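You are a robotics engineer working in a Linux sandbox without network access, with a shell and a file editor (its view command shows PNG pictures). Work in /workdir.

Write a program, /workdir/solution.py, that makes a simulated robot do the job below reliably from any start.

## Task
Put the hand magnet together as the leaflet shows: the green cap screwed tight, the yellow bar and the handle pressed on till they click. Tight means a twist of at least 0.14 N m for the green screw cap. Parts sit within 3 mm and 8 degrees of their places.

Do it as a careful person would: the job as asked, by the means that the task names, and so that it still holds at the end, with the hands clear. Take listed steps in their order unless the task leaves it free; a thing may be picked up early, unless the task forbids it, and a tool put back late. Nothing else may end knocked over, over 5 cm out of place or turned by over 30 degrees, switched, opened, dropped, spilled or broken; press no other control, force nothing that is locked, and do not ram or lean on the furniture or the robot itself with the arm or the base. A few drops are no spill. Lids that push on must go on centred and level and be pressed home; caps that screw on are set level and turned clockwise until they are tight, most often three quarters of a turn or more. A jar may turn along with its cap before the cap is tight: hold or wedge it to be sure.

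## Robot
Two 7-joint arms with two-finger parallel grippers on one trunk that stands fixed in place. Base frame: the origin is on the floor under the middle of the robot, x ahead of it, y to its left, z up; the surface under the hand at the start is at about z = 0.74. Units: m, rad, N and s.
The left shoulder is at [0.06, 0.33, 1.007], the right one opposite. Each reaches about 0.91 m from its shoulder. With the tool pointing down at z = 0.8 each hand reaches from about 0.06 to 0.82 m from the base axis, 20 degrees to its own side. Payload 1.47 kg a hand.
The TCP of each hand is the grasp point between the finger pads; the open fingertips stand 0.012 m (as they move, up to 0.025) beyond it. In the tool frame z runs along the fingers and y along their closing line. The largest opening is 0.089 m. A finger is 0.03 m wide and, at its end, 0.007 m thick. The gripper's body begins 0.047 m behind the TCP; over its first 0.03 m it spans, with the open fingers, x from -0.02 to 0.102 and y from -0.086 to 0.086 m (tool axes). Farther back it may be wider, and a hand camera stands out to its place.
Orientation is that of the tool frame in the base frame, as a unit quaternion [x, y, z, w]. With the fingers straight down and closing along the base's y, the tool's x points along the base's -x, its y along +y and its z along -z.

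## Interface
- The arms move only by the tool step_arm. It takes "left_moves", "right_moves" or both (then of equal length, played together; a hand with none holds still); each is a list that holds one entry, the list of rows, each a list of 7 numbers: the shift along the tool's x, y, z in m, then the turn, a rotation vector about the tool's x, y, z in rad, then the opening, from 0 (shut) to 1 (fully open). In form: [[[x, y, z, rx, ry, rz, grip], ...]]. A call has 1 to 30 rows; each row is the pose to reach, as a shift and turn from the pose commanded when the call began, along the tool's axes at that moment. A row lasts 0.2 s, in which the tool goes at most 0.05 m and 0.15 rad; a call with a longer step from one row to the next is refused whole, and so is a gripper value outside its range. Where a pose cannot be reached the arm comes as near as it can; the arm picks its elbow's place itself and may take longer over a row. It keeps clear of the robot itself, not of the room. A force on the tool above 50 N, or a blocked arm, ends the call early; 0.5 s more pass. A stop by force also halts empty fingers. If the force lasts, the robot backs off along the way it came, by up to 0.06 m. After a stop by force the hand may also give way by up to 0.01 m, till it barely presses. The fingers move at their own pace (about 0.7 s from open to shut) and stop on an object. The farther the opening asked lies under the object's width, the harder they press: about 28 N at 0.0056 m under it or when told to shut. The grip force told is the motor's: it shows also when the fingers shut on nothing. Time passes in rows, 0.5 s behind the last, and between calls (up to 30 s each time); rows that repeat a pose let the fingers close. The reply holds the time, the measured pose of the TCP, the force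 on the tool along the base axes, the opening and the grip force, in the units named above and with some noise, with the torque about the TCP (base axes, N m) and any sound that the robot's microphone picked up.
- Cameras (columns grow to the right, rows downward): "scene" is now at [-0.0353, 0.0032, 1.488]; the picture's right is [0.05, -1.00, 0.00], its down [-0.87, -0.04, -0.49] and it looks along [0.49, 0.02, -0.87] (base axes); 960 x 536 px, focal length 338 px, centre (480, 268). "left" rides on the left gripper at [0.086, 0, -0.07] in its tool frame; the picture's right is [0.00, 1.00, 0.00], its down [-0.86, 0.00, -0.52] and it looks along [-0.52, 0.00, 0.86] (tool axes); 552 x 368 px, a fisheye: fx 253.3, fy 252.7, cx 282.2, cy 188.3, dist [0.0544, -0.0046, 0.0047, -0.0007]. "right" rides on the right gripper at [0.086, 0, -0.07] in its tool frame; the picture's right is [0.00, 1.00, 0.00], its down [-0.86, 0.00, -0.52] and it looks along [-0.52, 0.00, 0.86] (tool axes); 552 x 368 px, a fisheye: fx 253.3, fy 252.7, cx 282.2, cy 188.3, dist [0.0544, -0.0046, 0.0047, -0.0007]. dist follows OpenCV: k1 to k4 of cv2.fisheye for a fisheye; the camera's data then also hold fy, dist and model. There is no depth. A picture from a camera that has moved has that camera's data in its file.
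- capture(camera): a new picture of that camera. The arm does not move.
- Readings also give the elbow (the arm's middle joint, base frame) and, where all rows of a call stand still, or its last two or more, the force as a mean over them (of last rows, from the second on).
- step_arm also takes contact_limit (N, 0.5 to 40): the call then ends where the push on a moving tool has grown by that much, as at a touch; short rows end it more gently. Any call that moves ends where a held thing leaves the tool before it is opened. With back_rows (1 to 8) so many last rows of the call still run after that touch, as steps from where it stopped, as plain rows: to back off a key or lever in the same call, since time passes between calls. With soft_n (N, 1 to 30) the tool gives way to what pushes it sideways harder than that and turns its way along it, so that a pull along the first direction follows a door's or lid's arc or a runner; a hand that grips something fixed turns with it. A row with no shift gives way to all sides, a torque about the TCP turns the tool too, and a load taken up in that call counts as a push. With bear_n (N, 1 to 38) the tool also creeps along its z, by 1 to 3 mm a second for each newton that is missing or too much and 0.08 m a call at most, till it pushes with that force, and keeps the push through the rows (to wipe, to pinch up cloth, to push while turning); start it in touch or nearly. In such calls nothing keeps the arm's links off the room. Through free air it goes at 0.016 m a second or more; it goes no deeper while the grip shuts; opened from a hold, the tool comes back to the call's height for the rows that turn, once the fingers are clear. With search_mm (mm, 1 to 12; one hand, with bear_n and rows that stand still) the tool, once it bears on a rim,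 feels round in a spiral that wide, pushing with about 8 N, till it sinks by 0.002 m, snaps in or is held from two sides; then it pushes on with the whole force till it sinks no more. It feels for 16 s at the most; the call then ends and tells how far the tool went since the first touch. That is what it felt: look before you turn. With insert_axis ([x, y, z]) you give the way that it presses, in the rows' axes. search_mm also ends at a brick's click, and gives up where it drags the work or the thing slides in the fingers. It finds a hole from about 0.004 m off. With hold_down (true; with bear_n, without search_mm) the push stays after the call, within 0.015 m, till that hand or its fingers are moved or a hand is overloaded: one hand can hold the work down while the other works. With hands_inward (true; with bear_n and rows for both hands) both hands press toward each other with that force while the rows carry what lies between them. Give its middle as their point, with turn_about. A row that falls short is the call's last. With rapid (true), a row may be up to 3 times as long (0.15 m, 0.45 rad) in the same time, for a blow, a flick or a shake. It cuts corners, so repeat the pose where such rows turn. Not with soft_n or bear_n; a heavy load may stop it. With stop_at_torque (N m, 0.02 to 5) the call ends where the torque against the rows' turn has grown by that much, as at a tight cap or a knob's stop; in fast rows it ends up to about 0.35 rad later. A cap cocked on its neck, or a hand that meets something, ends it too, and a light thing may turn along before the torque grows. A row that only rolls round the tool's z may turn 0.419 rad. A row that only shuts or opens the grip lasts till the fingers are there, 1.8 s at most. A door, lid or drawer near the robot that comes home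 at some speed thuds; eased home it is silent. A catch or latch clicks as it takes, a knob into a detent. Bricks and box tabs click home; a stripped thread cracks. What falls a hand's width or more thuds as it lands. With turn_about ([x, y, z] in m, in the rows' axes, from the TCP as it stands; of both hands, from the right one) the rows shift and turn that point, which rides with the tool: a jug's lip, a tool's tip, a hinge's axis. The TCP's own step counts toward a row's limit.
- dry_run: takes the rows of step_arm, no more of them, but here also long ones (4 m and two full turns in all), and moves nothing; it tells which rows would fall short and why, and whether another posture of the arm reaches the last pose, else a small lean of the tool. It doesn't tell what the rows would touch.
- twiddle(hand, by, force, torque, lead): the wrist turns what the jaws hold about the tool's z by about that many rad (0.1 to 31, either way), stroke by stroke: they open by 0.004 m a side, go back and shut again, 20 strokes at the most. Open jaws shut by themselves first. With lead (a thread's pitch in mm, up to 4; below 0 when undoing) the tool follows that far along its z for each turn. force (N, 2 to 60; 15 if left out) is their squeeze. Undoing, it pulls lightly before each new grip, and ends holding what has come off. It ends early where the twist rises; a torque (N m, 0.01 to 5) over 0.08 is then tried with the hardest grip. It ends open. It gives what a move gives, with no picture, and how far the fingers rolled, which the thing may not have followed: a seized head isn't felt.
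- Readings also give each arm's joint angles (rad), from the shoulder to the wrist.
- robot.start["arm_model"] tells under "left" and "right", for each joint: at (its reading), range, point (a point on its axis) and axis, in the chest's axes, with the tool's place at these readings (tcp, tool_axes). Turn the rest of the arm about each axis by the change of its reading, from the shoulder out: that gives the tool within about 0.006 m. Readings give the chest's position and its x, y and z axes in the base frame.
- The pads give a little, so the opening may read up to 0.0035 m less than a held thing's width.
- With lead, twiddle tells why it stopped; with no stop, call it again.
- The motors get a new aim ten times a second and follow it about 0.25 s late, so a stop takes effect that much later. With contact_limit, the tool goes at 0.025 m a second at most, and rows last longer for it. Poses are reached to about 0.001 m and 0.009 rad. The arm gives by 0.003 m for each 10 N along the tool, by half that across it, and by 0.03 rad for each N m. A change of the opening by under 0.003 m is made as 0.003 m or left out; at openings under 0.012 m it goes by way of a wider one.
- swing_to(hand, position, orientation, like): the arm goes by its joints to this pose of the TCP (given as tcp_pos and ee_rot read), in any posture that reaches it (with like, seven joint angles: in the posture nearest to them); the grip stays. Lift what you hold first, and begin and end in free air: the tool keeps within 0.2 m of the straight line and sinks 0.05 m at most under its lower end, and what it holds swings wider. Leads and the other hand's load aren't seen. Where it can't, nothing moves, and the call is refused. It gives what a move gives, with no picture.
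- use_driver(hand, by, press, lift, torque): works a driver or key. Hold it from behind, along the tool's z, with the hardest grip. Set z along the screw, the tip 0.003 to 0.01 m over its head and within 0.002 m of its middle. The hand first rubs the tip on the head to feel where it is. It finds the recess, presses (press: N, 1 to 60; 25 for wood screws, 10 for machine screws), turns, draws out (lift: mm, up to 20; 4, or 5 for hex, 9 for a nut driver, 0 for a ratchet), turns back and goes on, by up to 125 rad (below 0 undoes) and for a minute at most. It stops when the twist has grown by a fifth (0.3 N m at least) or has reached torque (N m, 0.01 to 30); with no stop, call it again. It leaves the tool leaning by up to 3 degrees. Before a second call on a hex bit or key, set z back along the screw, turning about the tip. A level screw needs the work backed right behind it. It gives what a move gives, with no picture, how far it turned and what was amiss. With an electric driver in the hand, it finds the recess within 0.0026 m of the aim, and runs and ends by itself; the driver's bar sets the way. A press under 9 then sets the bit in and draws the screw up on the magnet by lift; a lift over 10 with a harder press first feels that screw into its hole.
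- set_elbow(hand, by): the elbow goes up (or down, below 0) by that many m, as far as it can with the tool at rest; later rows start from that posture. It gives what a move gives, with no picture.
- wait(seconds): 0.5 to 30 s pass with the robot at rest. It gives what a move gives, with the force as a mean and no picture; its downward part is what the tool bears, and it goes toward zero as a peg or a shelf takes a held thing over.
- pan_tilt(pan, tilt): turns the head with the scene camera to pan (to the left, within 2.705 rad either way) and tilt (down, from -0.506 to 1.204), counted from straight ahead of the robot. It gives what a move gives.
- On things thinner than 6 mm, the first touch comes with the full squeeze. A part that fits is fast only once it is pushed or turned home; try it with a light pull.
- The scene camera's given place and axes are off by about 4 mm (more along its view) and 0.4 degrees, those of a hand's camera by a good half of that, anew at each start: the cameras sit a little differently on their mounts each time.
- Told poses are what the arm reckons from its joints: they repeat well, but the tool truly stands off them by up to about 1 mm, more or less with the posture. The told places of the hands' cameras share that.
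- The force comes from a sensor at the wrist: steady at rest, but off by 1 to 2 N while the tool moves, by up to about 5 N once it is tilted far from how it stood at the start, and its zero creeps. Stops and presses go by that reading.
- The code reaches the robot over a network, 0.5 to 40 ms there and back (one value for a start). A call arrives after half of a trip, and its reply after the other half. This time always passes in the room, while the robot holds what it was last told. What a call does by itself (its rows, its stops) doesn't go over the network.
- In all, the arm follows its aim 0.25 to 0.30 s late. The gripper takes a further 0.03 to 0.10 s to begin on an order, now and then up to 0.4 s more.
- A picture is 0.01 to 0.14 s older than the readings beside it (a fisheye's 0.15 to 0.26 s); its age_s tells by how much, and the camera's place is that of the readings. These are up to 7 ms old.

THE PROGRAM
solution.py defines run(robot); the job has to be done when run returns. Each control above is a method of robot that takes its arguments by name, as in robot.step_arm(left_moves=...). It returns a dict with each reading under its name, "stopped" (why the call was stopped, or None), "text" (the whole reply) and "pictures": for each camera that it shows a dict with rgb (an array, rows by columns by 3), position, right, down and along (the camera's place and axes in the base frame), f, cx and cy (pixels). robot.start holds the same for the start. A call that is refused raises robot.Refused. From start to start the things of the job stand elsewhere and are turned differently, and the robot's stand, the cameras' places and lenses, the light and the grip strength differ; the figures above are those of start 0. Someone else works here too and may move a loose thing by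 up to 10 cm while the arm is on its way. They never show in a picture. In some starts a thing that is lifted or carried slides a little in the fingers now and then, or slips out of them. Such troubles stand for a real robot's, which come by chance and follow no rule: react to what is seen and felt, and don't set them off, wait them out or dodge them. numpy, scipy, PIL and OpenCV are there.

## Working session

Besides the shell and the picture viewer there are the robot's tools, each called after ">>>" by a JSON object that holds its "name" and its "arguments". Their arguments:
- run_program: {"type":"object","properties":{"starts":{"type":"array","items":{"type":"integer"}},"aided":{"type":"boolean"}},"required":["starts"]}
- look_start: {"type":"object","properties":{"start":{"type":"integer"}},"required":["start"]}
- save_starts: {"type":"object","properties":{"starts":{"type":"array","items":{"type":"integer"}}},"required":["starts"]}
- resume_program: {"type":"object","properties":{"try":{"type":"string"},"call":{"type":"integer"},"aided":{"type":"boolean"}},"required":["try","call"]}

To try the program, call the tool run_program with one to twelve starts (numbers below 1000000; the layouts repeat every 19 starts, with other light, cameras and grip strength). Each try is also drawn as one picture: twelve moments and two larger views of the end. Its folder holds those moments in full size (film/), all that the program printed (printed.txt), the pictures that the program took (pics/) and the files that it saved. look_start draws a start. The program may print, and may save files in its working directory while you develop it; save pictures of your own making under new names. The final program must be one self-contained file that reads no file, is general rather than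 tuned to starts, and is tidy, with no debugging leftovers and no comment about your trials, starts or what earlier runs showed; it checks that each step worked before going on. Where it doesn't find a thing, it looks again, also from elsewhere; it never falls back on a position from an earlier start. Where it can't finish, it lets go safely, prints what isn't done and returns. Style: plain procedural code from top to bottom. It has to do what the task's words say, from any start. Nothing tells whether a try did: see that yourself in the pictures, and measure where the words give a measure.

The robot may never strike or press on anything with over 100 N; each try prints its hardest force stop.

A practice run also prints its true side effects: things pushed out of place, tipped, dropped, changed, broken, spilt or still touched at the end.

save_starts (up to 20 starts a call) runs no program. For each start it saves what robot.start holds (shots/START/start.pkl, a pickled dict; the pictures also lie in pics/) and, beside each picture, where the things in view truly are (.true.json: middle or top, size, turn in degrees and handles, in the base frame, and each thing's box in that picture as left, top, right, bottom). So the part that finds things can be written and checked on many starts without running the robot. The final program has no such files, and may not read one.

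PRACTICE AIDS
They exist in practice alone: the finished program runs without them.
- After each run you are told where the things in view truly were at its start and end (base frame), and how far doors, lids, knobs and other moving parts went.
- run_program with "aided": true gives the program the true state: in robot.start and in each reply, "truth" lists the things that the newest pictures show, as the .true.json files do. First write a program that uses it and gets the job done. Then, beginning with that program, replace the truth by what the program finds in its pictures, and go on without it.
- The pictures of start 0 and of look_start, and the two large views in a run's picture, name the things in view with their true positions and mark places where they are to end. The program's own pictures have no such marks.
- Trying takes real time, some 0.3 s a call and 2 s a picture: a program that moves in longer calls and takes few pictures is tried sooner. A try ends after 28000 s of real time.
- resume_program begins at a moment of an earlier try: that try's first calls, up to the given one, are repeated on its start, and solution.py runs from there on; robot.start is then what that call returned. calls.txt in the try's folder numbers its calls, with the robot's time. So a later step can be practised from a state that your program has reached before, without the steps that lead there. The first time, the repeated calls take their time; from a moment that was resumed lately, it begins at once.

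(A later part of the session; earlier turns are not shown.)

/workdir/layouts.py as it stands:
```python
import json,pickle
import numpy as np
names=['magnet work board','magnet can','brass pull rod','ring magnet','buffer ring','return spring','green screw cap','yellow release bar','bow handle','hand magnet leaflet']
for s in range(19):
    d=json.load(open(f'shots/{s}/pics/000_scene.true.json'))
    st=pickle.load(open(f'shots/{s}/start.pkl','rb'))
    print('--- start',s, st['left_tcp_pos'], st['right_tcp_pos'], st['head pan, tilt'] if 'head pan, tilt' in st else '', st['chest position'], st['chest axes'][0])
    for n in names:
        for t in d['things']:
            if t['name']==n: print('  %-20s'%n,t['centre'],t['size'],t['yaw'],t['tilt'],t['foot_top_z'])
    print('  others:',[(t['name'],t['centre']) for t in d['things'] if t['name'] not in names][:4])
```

View /workdir/m0.png

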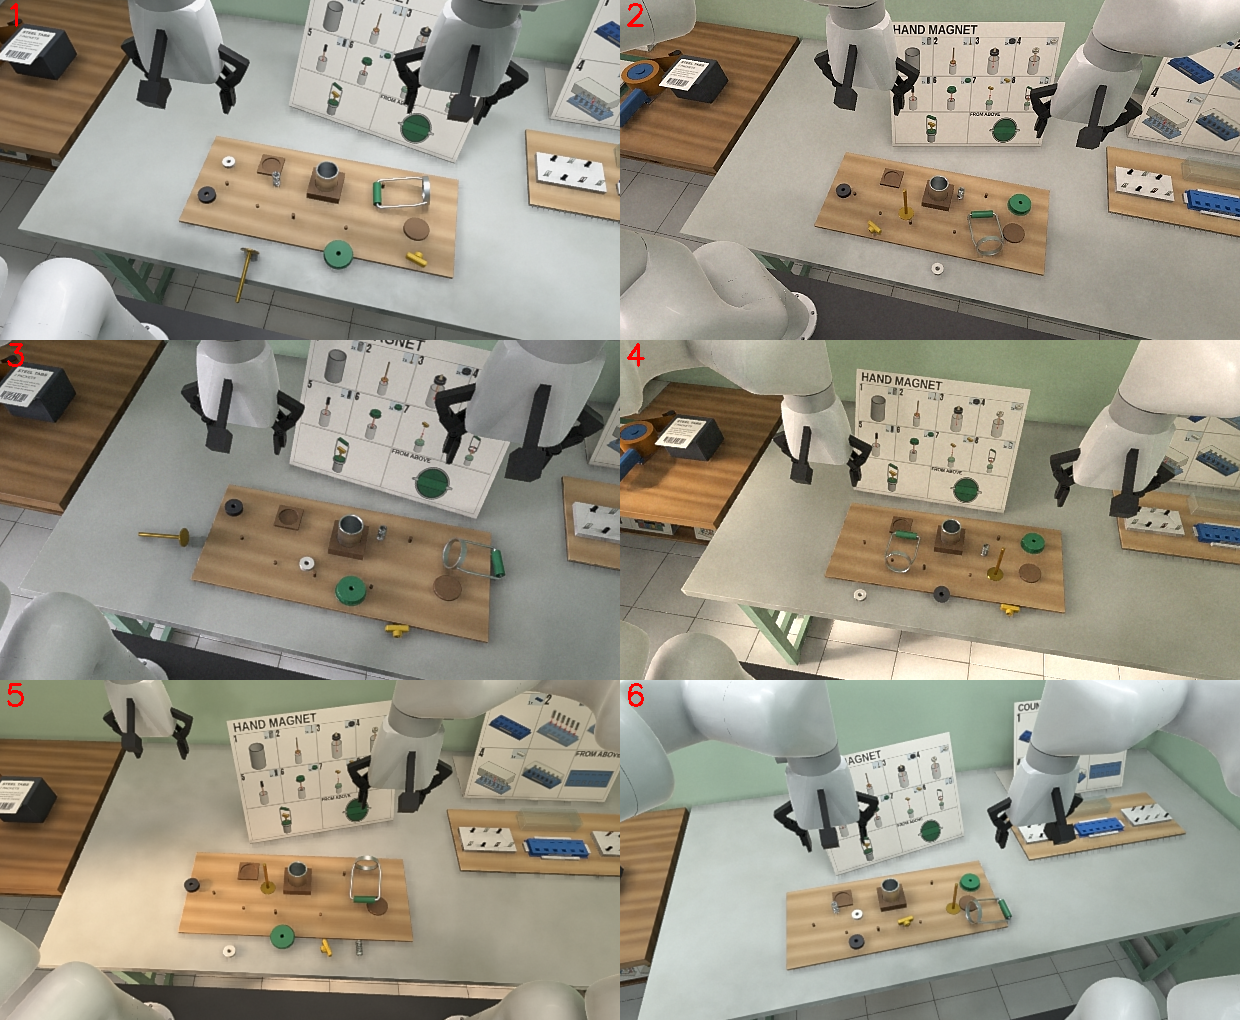

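View /workdir/m1.png

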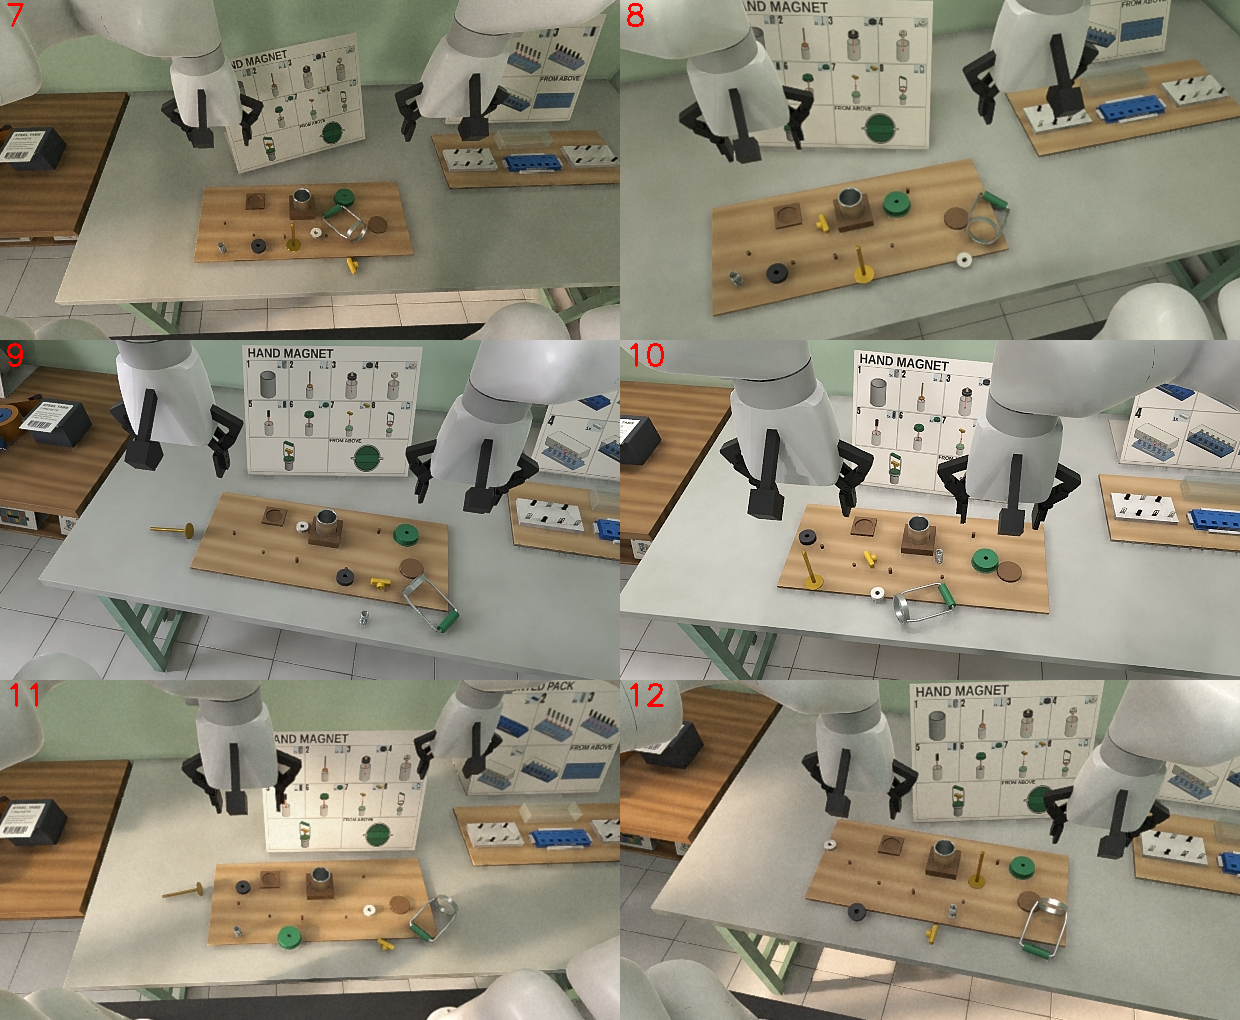

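View /workdir/m2.png

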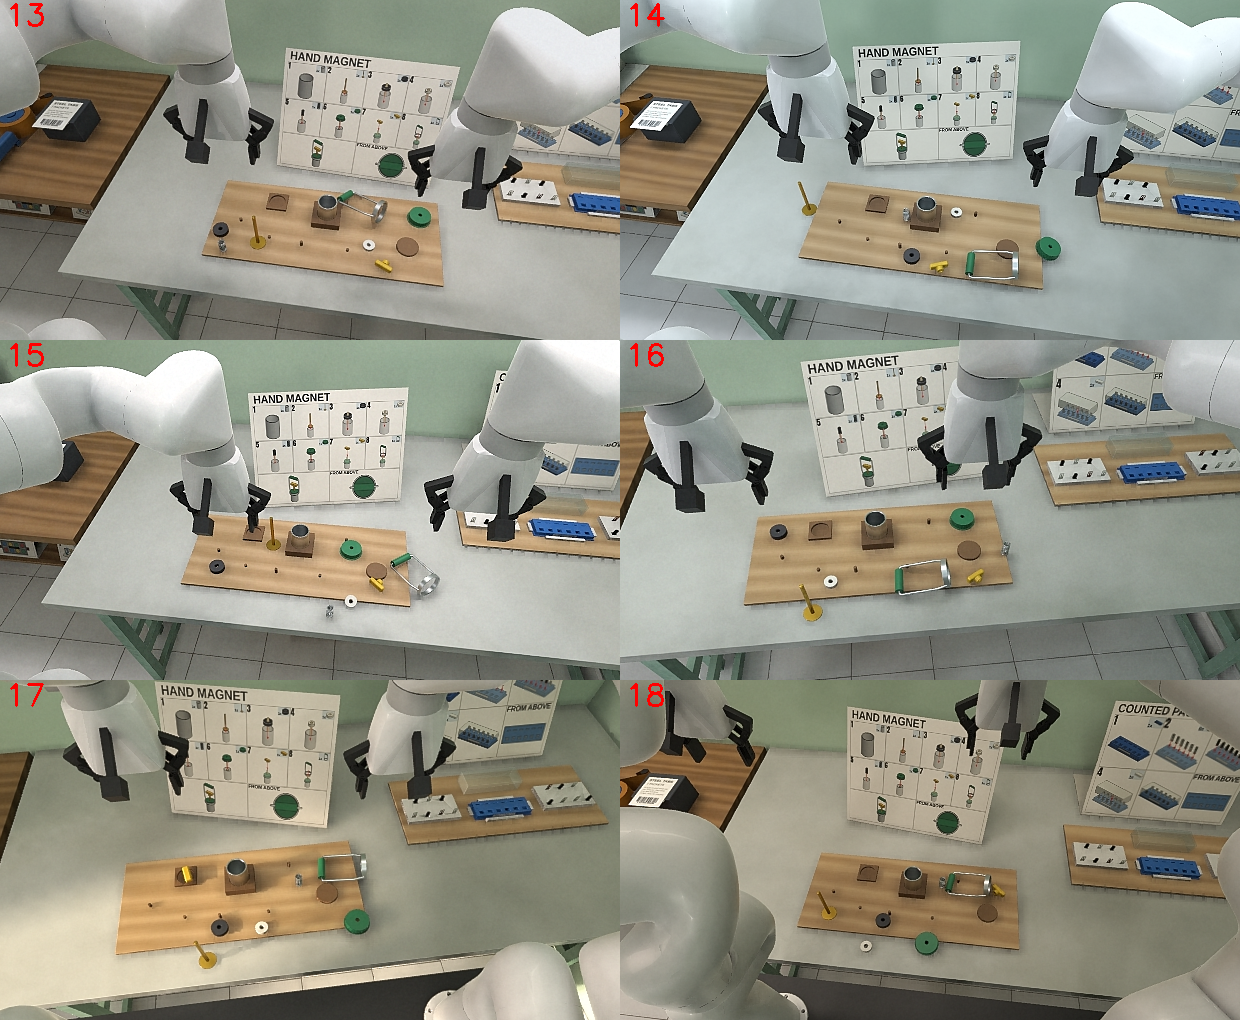

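```bash
cd /workdir; cat > lib0.py <<'E'
import numpy as np, cv2, pickle
from scipy.spatial.transform import Rotation as Rot
DOWN = np.diag([-1.0, 1.0, -1.0])
S = {}
def Rz(a): return Rot.from_rotvec([0,0,a]).as_matrix()
def Ry(a): return Rot.from_rotvec([0,a,0]).as_matrix()
def Rx(a): return Rot.from_rotvec([a,0,0]).as_matrix()
def init(robot):
    S['robot']=robot; S['last']=robot.start; S['grip']={'left':1.0,'right':1.0}
def pose(h):
    r=S['last']; return np.array(r[h+'_tcp_pos']), Rot.from_quat(r[h+'_ee_rot']).as_matrix()
def move(h,p=None,R=None,grip=None,step=0.045,rstep=0.14,hold=0,**kw):
    p0,R0=pose(h)
    p=p0 if p is None else np.array(p,float); R=R0 if R is None else R
    if grip is not None: S['grip'][h]=grip
    d=R0.T@(p-p0); rv=Rot.from_matrix(R0.T@R).as_rotvec()
    n=int(max(1,np.ceil(np.linalg.norm(d)/step),np.ceil(np.linalg.norm(rv)/rstep)))
    assert n+hold<=30,n
    rows=[[*(d*k/n),*(rv*k/n),S['grip'][h]] for k in range(1,n+1)]
    rows+= [rows[-1]]*hold
    rows=[[float(x) for x in r] for r in rows]
    r=S['robot'].step_arm(**{h+'_moves':[rows]},**kw); S['last']=r
    p1,R1=pose(h)
    print(h,'move',np.round(p,4),'got',np.round(p1,4),'roterr',np.round(Rot.from_matrix(R1@R.T).as_rotvec(),3),'F',r[h+'_force'],'open',r[h+'_opening'],r['stopped'], 'pics',list(r.get('pictures',{})))
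    return r
def snap(h,name=None):
    r=S['robot'].capture(camera=h)
    return r['pictures'][h]
CAM=np.array([0.086,0,-0.07]); ALONG=np.array([-0.517,0,0.856])
def look(h,target,dist,R):
    c=np.array(target)-dist*(R@ALONG)
    move(h,c-R@CAM,R)
    return snap(h)
E
cat > main0.py <<'E'
def run(robot):
    init(robot)
    T={t['name']:t for t in robot.start['truth']['things']} if isinstance(robot.start['truth'],dict) else {t['name']:t for t in robot.start['truth']}
    print(robot.start['truth'])
    L=np.array(T['hand magnet leaflet']['centre']); yaw=np.radians(T['hand magnet leaflet']['yaw']+90)
    side=Rz(yaw)@[0,1,0]
    R=Rz(yaw)@Ry(-0.6)@DOWN
    r=move('right',[0.35,-0.35,1.05])
    print(r['text'])
    for dz in (0.06,-0.03):
      for s in (0.13,0.0,-0.13):
        look('left',L+side*s+[0.0+dz*0.4-0.02,0,dz],0.19,R)
    r=robot.capture(camera='scene'); print(r['text'], r.keys())
E
cat lib0.py main0.py > solution.py
```

```text
(no output)
```

>>> {"name": "run_program", "arguments": {"starts": [0], "aided": true}}

```text
start 0: the program ran to its end; ended at 13 s after 14 calls; force stops 0; side effects: none; picture: runs/002_start0/film.png
truly, at the start (base frame, m): brass pull rod middle [0.381, -0.059, 0.801], turned 48.0 degrees; ring magnet middle [0.27, 0.191, 0.746], turned -127.0 degrees; buffer ring middle [0.343, 0.323, 0.753], turned -99.0 degrees; return spring middle [0.397, 0.21, 0.765], turned -88.0 degrees; green screw cap middle [0.467, -0.111, 0.757], turned 12.0 degrees; yellow release bar middle [0.313, -0.111, 0.757], turned -170.0 degrees; bow handle middle [0.382, -0.213, 0.764], turned -139.0 degrees; magnet can middle [0.44, 0.08, 0.782], turned -90.0 degrees; magnet work board middle [0.41, 0.08, 0.754],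 turned -90.0 degrees; bright steel tab middle [0.575, -0.381, 0.764], turned -90.0 degrees; black plastic sleeve middle [0.575, -0.417, 0.761], turned -90.0 degrees; black plastic sleeve middle [0.625, -0.399, 0.761], turned -90.0 degrees; rusty reject tab middle [0.575, -0.453, 0.764], turned -90.0 degrees; bright steel tab middle [0.625, -0.435, 0.764], turned -90.0 degrees; hand magnet leaflet middle [0.712, 0.159, 0.873], turned -100.0 degrees
truly, at the end (base frame, m): brass pull rod middle [0.381, -0.059, 0.801], turned 48.0 degrees; ring magnet middle [0.27, 0.191, 0.746], turned -127.0 degrees; buffer ring middle [0.343, 0.323, 0.753], turned -99.0 degrees; return spring middle [0.397, 0.21, 0.765], turned -88.0 degrees; green screw cap middle [0.467, -0.111, 0.757], turned 12.0 degrees; yellow release bar middle [0.313, -0.111, 0.757], turned -170.0 degrees; bow handle middle [0.382, -0.213, 0.764], turned -139.0 degrees; hand magnet leaflet middle [0.712, 0.159, 0.873], turned -100.0 degrees; magnet can middle [0.44, 0.08, 0.782], turned -90.0 degrees; magnet work board middle [0.41, 0.08, 0.754], turned -90.0 degrees; bright steel tab middle [0.575, -0.381, 0.764], turned -90.0 degrees; black plastic sleeve middle [0.575, -0.417, 0.761], turned -90.0 degrees; black plastic sleeve middle [0.625, -0.399, 0.761], turned -90.0 degrees; bright steel tab middle [0.625, -0.435, 0.764], turned -90.0 degrees; black plastic sleeve middle [0.625, -0.471, 0.761], turned -90.0 degrees
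.01, 0.008, 0.021], 'yaw': -90.0, 'tilt': 0, 'foot_top_z': [0.751, 0.772]}, {'name': 'black plastic sleeve', 'centre': [0.625, -0.399, 0.761], 'size': [0.01, 0.008, 0.021], 'yaw': -90.0, 'tilt': 0, 'foot_top_z': [0.751, 0.772]}, {'name': 'rusty reject tab', 'centre': [0.575, -0.453, 0.764], 'size': [0.01, 0.001, 0.026], 'yaw': -90.0, 'tilt': 0, 'foot_top_z': [0.751, 0.777]}, {'name': 'bright steel tab', 'centre': [0.625, -0.435, 0.764], 'size': [0.01, 0.001, 0.026], 'yaw': -90.0, 'tilt': 0, 'foot_top_z': [0.751, 0.777]}, {'name': 'hand magnet leaflet', 'centre': [0.712, 0.159, 0.873], 'size': [0.42, 0.193, 0.265], 'yaw': -100.0, 'tilt': 0, 'foot_top_z': [0.74, 1.005]}]
right move [ 0.35 -0.35  1.05] got [ 0.349  -0.3506  1.05  ] roterr [ 0.002 -0.004 -0.   ] F [0.5, -0.1, -0.4] open 0.0889 None pics []
clock: 1.8
left_tcp_pos: [0.353, 0.1688, 1.0955]
left_ee_rot: [0.0, 1.0, 0.0, 0.0]
left_force: [-0.1, -0.1, -0.1]
left_wrist_torque: [0.02, -0.02, 0.01]
left_opening: 0.0889
left_finger_force: 0.1
left_joint angles: [0.922, -0.511, -0.309, 2.124, -0.148, 1.508, -2.48]
left_elbow: [0.0118, 0.4189, 1.2871]
right_tcp_pos: [0.349, -0.3506, 1.05]
right_ee_rot: [-0.001, 1.0, 0.001, 0.002]
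right_force: [0.5, -0.1, -0.4]
right_wrist_torque: [0.0, 0.1, 0.01]
right_opening: 0.0889
right_finger_force: 0.0
right_joint angles: [1.028, -0.967, -0.684, 2.334, -0.548, 1.637, -2.59]
right_elbow: [-0.024, -0.5341, 1.2069]
right joints allow a turn about the tool's z of: [6.283, -1.396]
chest position: [0.0001, 0.0001, 1.007]
chest axes: [[1.0, -0.0001, 0.0], [0.0001, 1.0, 0.0], [0.0, 0.0, 1.0]]
head pan, tilt: [0.049, 1.056]
left move [0.6771 0.2979 1.0026] got [0.6767 0.2971 1.0026] roterr [ 0.004 -0.001  0.004] F [0.1, 0.2, -0.1] open 0.0889 None pics []
left move [0.6545 0.1698 1.0026] got [0.6545 0.1717 1.0029] roterr [-0.005  0.001  0.001] F [0.4, 0.5, 0.0] open 0.0889 None pics []
left move [0.632  0.0418 1.0026] got [0.6316 0.0414 1.0029] roterr [-0.001  0.001  0.   ] F [-0.2, 0.4, 0.1] open 0.0889 None pics []
left move [0.6411 0.2979 0.9126] got [0.6419 0.2975 0.9126] roterr [-0.003  0.001 -0.007] F [0.1, 0.2, -0.1] open 0.0889 None pics []
left move [0.6185 0.1698 0.9126] got [0.6189 0.17   0.9124] roterr [0.006 0.    0.005] F [-0.1, 0.6, 0.1] open 0.0889 None pics []
left move [0.596  0.0418 0.9126] got [0.5958 0.0427 0.9129] roterr [-0.005  0.001 -0.007] F [0.1, -0.1, 0.0] open 0.0889 None pics []
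taken dict_keys(['stopped', 'text', 'taken', 'truth', 'pictures'])
```

```bash
cd /workdir; ls runs/002_start0 runs/002_start0/pics; cat runs/002_start0/calls.txt | cut -c1-200; python3 -c "
import cv2,numpy as np,glob
fs=sorted(glob.glob('runs/002_start0/pics/*left.png'))[-6:]
ims=[cv2.imread(f) for f in fs]
cv2.imwrite('v.png',np.vstack([np.hstack(ims[:3]),np.hstack(ims[3:])]))
"
```

```text
runs/002_start0:
calls.txt
film
film.png
pics
printed.txt
solution.py

runs/002_start0/pics:
000_left.json
000_left.png
000_right.json
000_right.png
000_scene.json
000_scene.png
004_left.json
004_left.png
006_left.json
006_left.png
008_left.json
008_left.png
010_left.json
010_left.png
013_left.json
013_left.png
015_left.json
015_left.png
016_scene.json
016_scene.png
1 1.8 s step_arm
2 5.2 s step_arm
3 5.2 s capture
4 6.4 s step_arm
5 6.4 s capture
6 7.5 s step_arm
7 7.5 s capture
8 9.7 s step_arm
9 9.7 s capture
10 10.8 s step_arm
11 10.8 s capture
12 13.0 s step_arm
13 13.0 s capture
14 13.0 s capture
```

View /workdir/v.png

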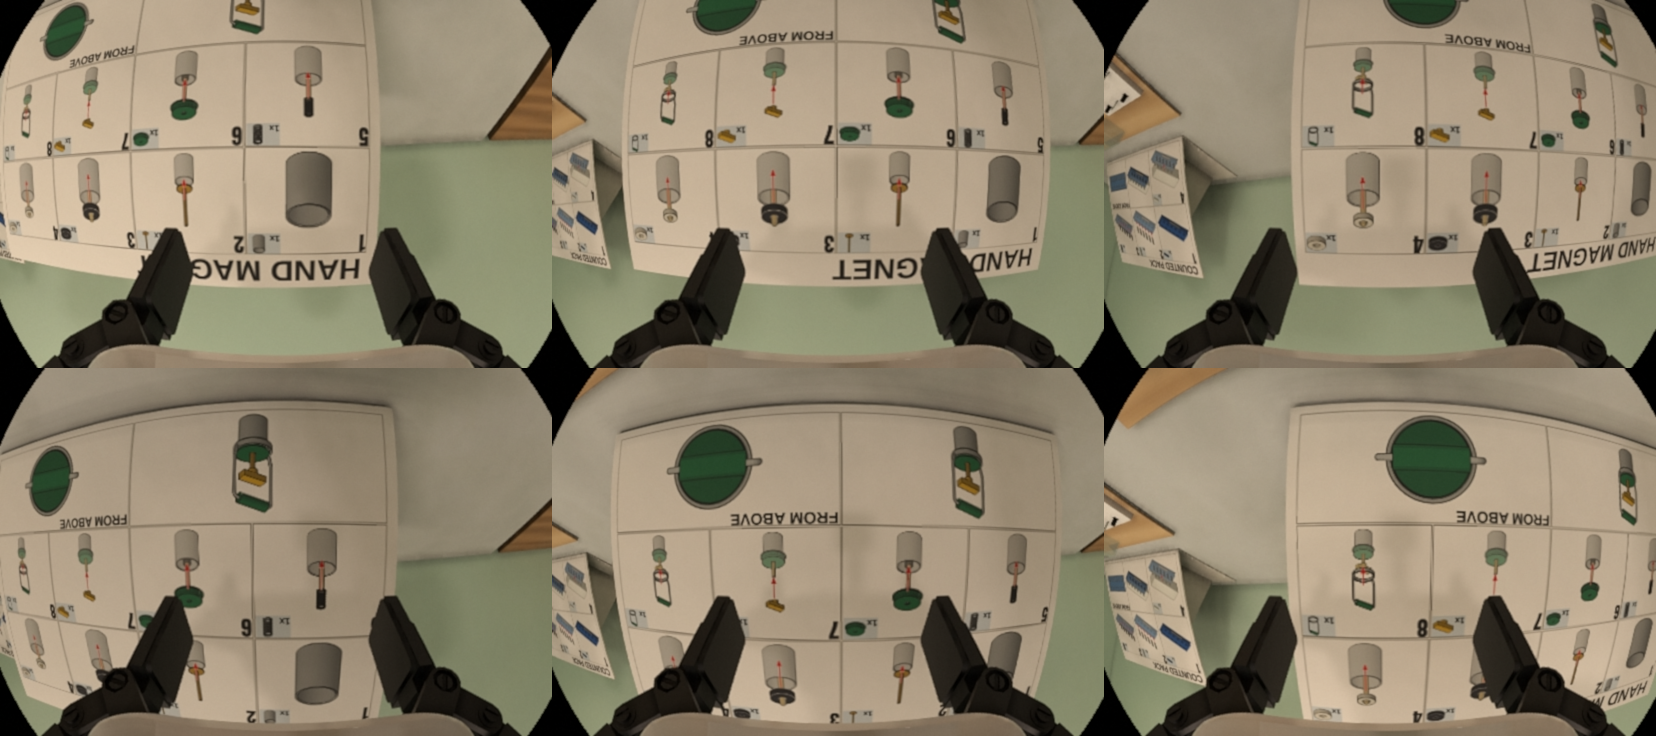

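```bash
cd /workdir; python3 -c "
import cv2,numpy as np,glob
fs=sorted(glob.glob('runs/002_start0/pics/*left.png'))[-6:]
ims=[cv2.imread(f) for f in fs]
def c(i,x0,y0,w,h,s): return cv2.resize(cv2.rotate(ims[i][y0:y0+h,x0:x0+w],cv2.ROTATE_180),None,fx=s,fy=s,interpolation=cv2.INTER_CUBIC)
a=np.hstack([c(3,200,35,110,120,5),c(5,260,35,130,120,5)])
b=c(2,190,35,240,120,5)
cv2.imwrite('v.png',np.vstack([a,b]))
"
```

```text
(no output)
```

View /workdir/v.png

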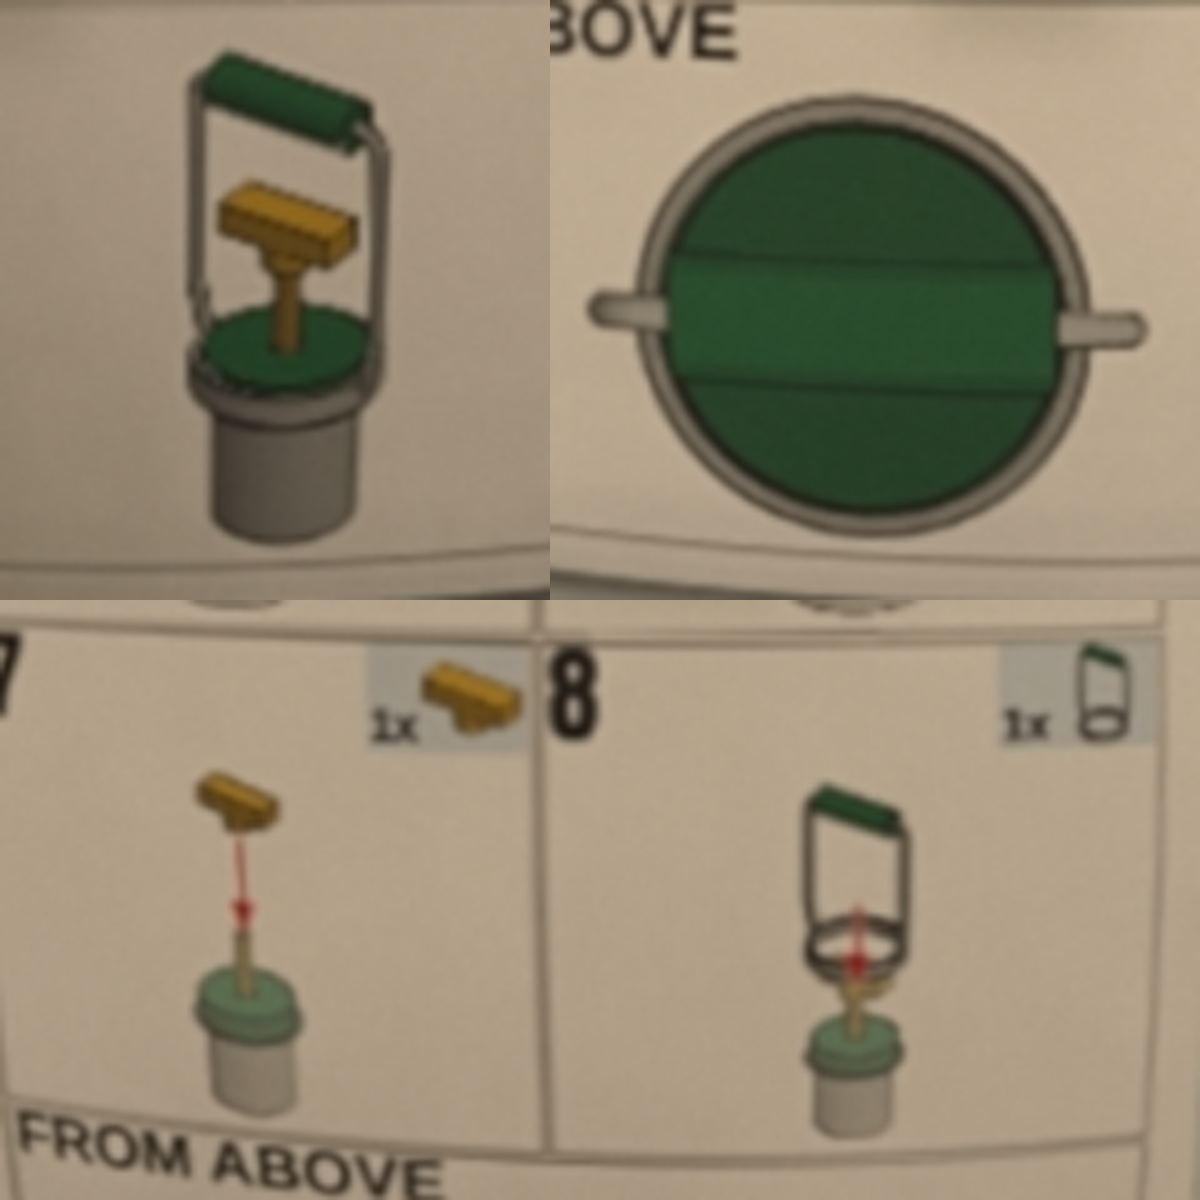

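View /workdir/runs/002_start0/film.png

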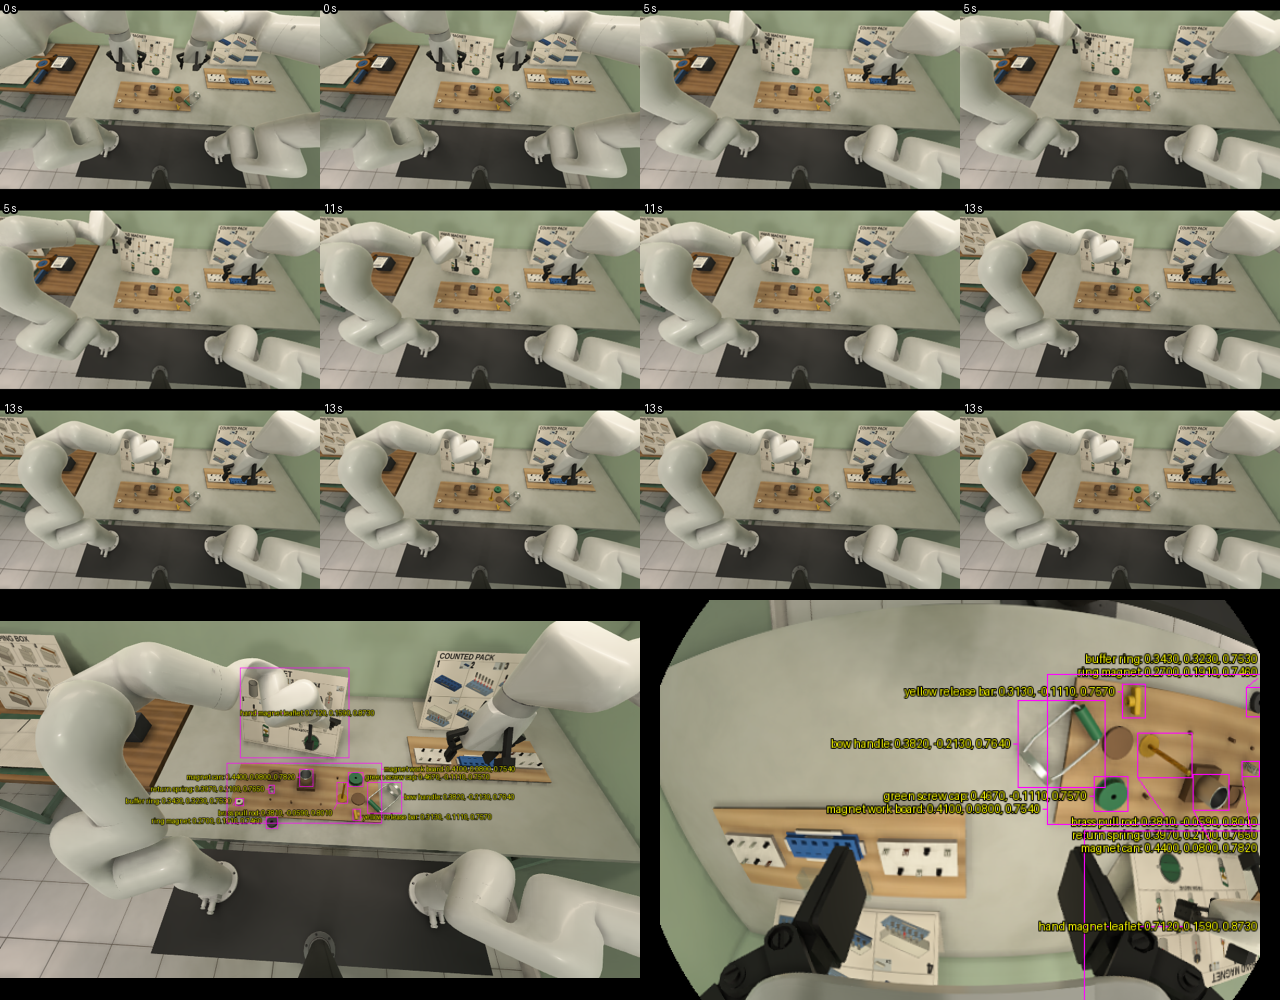

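```bash
cd /workdir; cat > main0.py <<'E'
def run(robot):
    init(robot)
    T={t['name']:t for t in robot.start['truth']['things']} if isinstance(robot.start['truth'],dict) else {t['name']:t for t in robot.start['truth']}
    out=[]
    def views(h,name,dist,Rs,dz=0):
        c=np.array(T[name]['centre'])+[0,0,dz]
        for R in Rs:
            p=pose(h)[0]; 
            cam=c-dist*(R@ALONG); tcp=cam-R@CAM
            move(h,[p[0],p[1],max(p[2],0.9)])
            move(h,[tcp[0],tcp[1],max(tcp[2],0.9)],R)
            move(h,tcp,R,hold=3)
            out.append((name,h,snap(h),S['last'][h+'_tcp_pos'],S['last'][h+'_ee_rot']))
    move('right',[0.35,-0.4,1.05])
    top=Ry(0.54)@DOWN
    low=Ry(-0.3)@DOWN
    for n,d in [('ring magnet',0.13),('buffer ring',0.13),('return spring',0.14),('magnet can',0.17)]:
        views('left',n,d,[DOWN,top] if n!='ring magnet' else [DOWN])
    move('left',[0.35,0.4,1.05],DOWN)
    for n,d in [('yellow release bar',0.14),('green screw cap',0.14),('bow handle',0.16),('brass pull rod',0.18)]:
        views('right',n,d,[DOWN,Rz(1.2)@DOWN,top] if n!='yellow release bar' else [DOWN,Rz(-1.2)@DOWN,top] )
    pickle.dump(out,open('views.pkl','wb'))
E
cat lib0.py main0.py > solution.py
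```

```text
(no output)
```

>>> {"name": "run_program", "arguments": {"starts": [0], "aided": true}}

```text
start 0: the program ran to its end; ended at 96 s after 78 calls; force stops 1, the hardest at 50 N; side effects: none; picture: runs/003_start0/film.png
truly, at the start (base frame, m): brass pull rod middle [0.381, -0.059, 0.801], turned 48.0 degrees; ring magnet middle [0.27, 0.191, 0.746], turned -127.0 degrees; buffer ring middle [0.343, 0.323, 0.753], turned -99.0 degrees; return spring middle [0.397, 0.21, 0.765], turned -88.0 degrees; green screw cap middle [0.467, -0.111, 0.757], turned 12.0 degrees; yellow release bar middle [0.313, -0.111, 0.757], turned -170.0 degrees; bow handle middle [0.382, -0.213, 0.764], turned -139.0 degrees; magnet can middle [0.44, 0.08, 0.782], turned -90.0 degrees; magnet work board middle [0.41, 0.08, 0.754], turned -90.0 degrees; bright steel tab middle [0.575, -0.381, 0.764], turned -90.0 degrees; black plastic sleeve middle [0.575, -0.417, 0.761], turned -90.0 degrees; black plastic sleeve middle [0.625, -0.399, 0.761], turned -90.0 degrees; rusty reject tab middle [0.575, -0.453, 0.764], turned -90.0 degrees; bright steel tab middle [0.625, -0.435, 0.764], turned -90.0 degrees; hand magnet leaflet middle [0.712, 0.159, 0.873], turned -100.0 degrees
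truly, at the end (base frame, m): brass pull rod middle [0.38, -0.059, 0.801], turned 47.0 degrees; ring magnet middle [0.27, 0.191, 0.746], turned -127.0 degrees; buffer ring middle [0.343, 0.323, 0.753], turned -99.0 degrees; return spring middle [0.397, 0.21, 0.765], turned -88.0 degrees; green screw cap middle [0.467, -0.111, 0.757], turned 12.0 degrees; yellow release bar middle [0.313, -0.111, 0.757], turned -170.0 degrees; bow handle middle [0.382, -0.213, 0.764], turned -139.0 degrees; magnet can middle [0.44, 0.08, 0.782], turned -90.0 degrees; magnet work board middle [0.41, 0.08, 0.754], turned -90.0 degrees; hand magnet leaflet middle [0.712, 0.159, 0.873], turned -100.0 degrees; bright steel tab middle [0.575, -0.381, 0.764], turned -90.0 degrees; black plastic sleeve middle [0.575, -0.417, 0.761], turned -90.0 degrees; black plastic sleeve middle [0.625, -0.399, 0.761], turned -90.0 degrees; rusty reject tab middle [0.575, -0.453, 0.764], turned -90.0 degrees; bright steel tab middle [0.625, -0.435, 0.764], turned -90.0 degrees
04  -0.1114  0.9   ] got [ 0.5041 -0.1113  0.9003] roterr [-0.    -0.002  0.   ] F [0.2, 0.2, -0.3] open 0.0889 None pics []
right move [ 0.3853 -0.213   0.9   ] got [ 0.3849 -0.2127  0.8995] roterr [ 0.006 -0.006  0.006] F [0.0, 0.3, 0.2] open 0.0889 None pics []
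right move [ 0.3853 -0.213   0.831 ] got [ 0.3849 -0.2141  0.831 ] roterr [-0.004  0.004 -0.004] F [0.1, 0.1, 0.1] open 0.0889 None pics []
right move [ 0.3849 -0.2141  0.9   ] got [ 0.386  -0.2144  0.9004] roterr [ 0.002 -0.    -0.002] F [0.3, 0.0, -0.1] open 0.0889 None pics []
right move [ 0.3832 -0.2099  0.9   ] got [ 0.3831 -0.2093  0.8996] roterr [0.003 0.002 0.001] F [0.2, 0.3, -0.1] open 0.0889 None pics []
right move [ 0.3832 -0.2099  0.831 ] got [ 0.3833 -0.2106  0.8313] roterr [-0.004 -0.001 -0.002] F [0.0, 0.0, 0.1] open 0.0889 None pics []
right move [ 0.3833 -0.2106  0.9   ] got [ 0.3822 -0.2102  0.9001] roterr [ 0.001 -0.002  0.   ] F [0.4, 0.1, -0.5] open 0.0889 None pics []
right move [ 0.4192 -0.213   0.9   ] got [ 0.4207 -0.2134  0.8995] roterr [-0.002  0.    -0.001] F [-0.2, 0.2, -0.3] open 0.0889 None pics []
right move [ 0.4192 -0.213   0.8197] got [ 0.4179 -0.213   0.8199] roterr [-0.001  0.     0.004] F [0.4, -0.1, -0.1] open 0.0889 None pics []
right move [ 0.4179 -0.213   0.9   ] got [ 0.4185 -0.2129  0.9002] roterr [0. 0. 0.] F [-0.1, 0.1, -0.2] open 0.0889 None pics []
right move [ 0.3739 -0.059   0.9   ] got [ 0.3743 -0.059   0.9001] roterr [-0.002  0.004 -0.002] F [0.0, 0.2, 0.3] open 0.0889 None pics []
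right move [ 0.3739 -0.059   0.8851] got [ 0.3734 -0.0589  0.8851] roterr [ 0.002 -0.006 -0.002] F [0.4, 0.3, 0.1] open 0.0889 None pics []
right move [ 0.3734 -0.0589  0.9   ] got [ 0.3739 -0.0589  0.8999] roterr [0.    0.002 0.   ] F [0.4, 0.1, -0.1] open 0.0889 None pics []
right move [ 0.3784 -0.0656  0.9   ] got [ 0.3787 -0.0655  0.8999] roterr [0.002 0.001 0.008] F [-0.1, 0.0, 0.2] open 0.0889 None pics []
right move [ 0.3784 -0.0656  0.8851] got [ 0.3781 -0.0657  0.8858] roterr [ 0.002  0.001 -0.002] F [-0.1, 0.0, 0.1] open 0.0889 None pics []
right move [ 0.3781 -0.0657  0.9   ] got [ 0.3777 -0.066   0.8996] roterr [-0.001 -0.003 -0.   ] F [0.2, 0.4, -0.3] open 0.0889 None pics []
right move [ 0.4182 -0.059   0.9   ] got [ 0.4183 -0.0586  0.8998] roterr [-0.002 -0.002  0.001] F [-0.1, 0.0, -0.2] open 0.0889 None pics []
right move [ 0.4182 -0.059   0.8767] got [ 0.4179 -0.0592  0.8768] roterr [-0.002 -0.002 -0.001] F [0.2, 0.3, -0.5] open 0.0889 None pics []
```

```bash
cd /workdir; grep -v None runs/003_start0/printed.txt; ls runs/003_start0; ls *.pkl; python3 -c "
import cv2,numpy as np,pickle,glob
f=glob.glob('runs/003_start0/**/views.pkl',recursive=True)+glob.glob('views.pkl')
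V=pickle.load(open(f[0],'rb'))
ims=[]
for i,(n,h,p,_,_) in enumerate(V):
  im=p['rgb'][188-90:188+90,282-90:282+90,::-1]
  im=cv2.resize(im,None,fx=2,fy=2,interpolation=cv2.INTER_CUBIC); cv2.putText(im,str(i)+' '+n,(3,15),0,0.5,(0,0,255),1); ims.append(im)
while len(ims)%5: ims.append(ims[0]*0)
cv2.imwrite('v.png',np.vstack([np.hstack(ims[i:i+5]) for i in range(0,len(ims),5)]))
print(V[0][2].keys())
"
```

```text
right move [ 0.3503 -0.111   0.7927] got [ 0.3499 -0.1129  0.7977] roterr [-0.001  0.011  0.004] F [0.0, 0.2, -0.1] open 0.0889 stopped in row 5 (right hand): the force on the tool passed its limit at 50 N (the readings are from after the stop); the commanded pose is now the measured one pics []
calls.txt
film
film.png
pics
printed.txt
solution.py
views.pkl
dict_keys(['position', 'right', 'down', 'along', 'f', 'cx', 'cy', 'fy', 'dist', 'model', 'age_s', 'rgb'])ls: cannot access '*.pkl': No such file or directory
```

View /workdir/v.png

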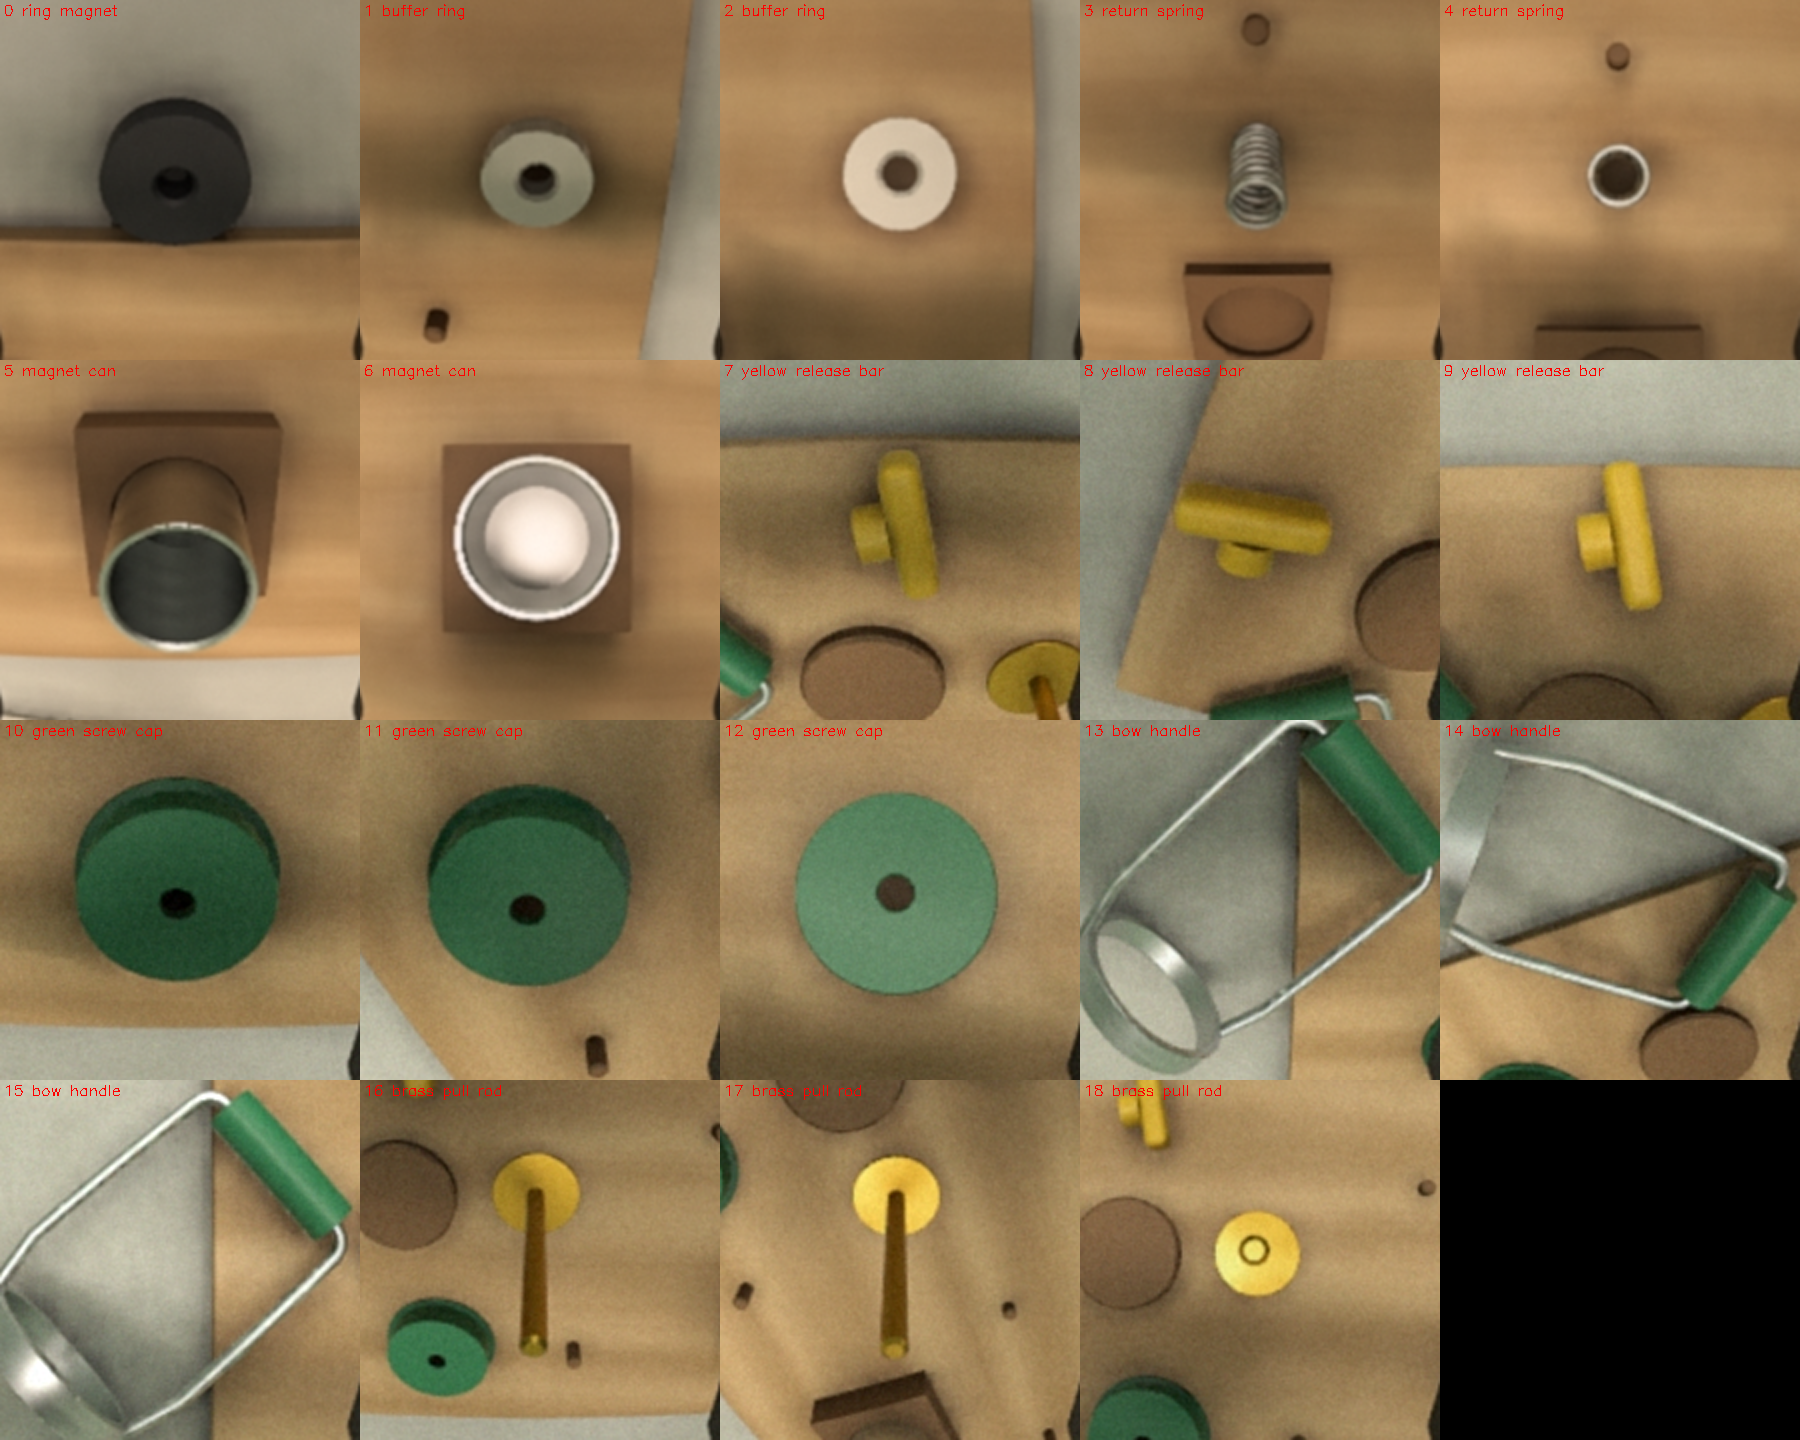

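```bash
cd /workdir
cat > main0.py <<'E'
def run(robot):
    init(robot)
    out=[]
    move('right',[0.35,-0.4,1.05])
    move('left',[0.33,0.46,0.95],DOWN)
    move('left',[0.33,0.46,0.79],DOWN)
    for g in (1.0,0.85,0.7,0.55,0.4,0.25,0.1,0.0):
        move('left',[0.33,0.46,0.775],DOWN,grip=g,hold=6)
        r=move('left',[0.33,0.46,0.745],DOWN,step=0.002,contact_limit=3)
        r=robot.wait(seconds=0.5); S['last']=r
        print('TIP',g,r['left_opening'],r['left_tcp_pos'][2]-0.74,r['left_force'])
        move('left',[0.33,0.46,0.775],DOWN)
    move('left',[0.4,0.2,1.0],DOWN,grip=1.0)
    # right camera looks at the left gripper from the side
    Rr=Rx(1.03)@Rz(np.pi/2)@DOWN
    c=np.array([0.4,-0.12,1.08])
    print(robot.dry_run(right_moves=[[[0,0,0.01,0,0,0,1]]])['text'])
    r=robot.swing_to(hand='right',position=list(c-Rr@CAM),orientation=list(Rot.from_matrix(Rr).as_quat())); S['last']=r; print(r['text'])
    for yaw in (0,np.pi/2,np.pi):
        R=Rz(yaw)@DOWN
        r=robot.swing_to(hand='left',position=[0.4,0.2,1.0],orientation=list(Rot.from_matrix(R).as_quat())); S['last']=r; print(r['text'])
        for g in ((1.0,0.45,0.0) if yaw==np.pi/2 else (1.0,)):
            move('left',[0.4,0.2,1.0],R,grip=g,hold=6)
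            out.append((snap('right'),snap('left'),dict(S['last'])))
    pickle.dump(out,open('views.pkl','wb'))
E
cat lib0.py main0.py > solution.py
```

```text
(no output)
```

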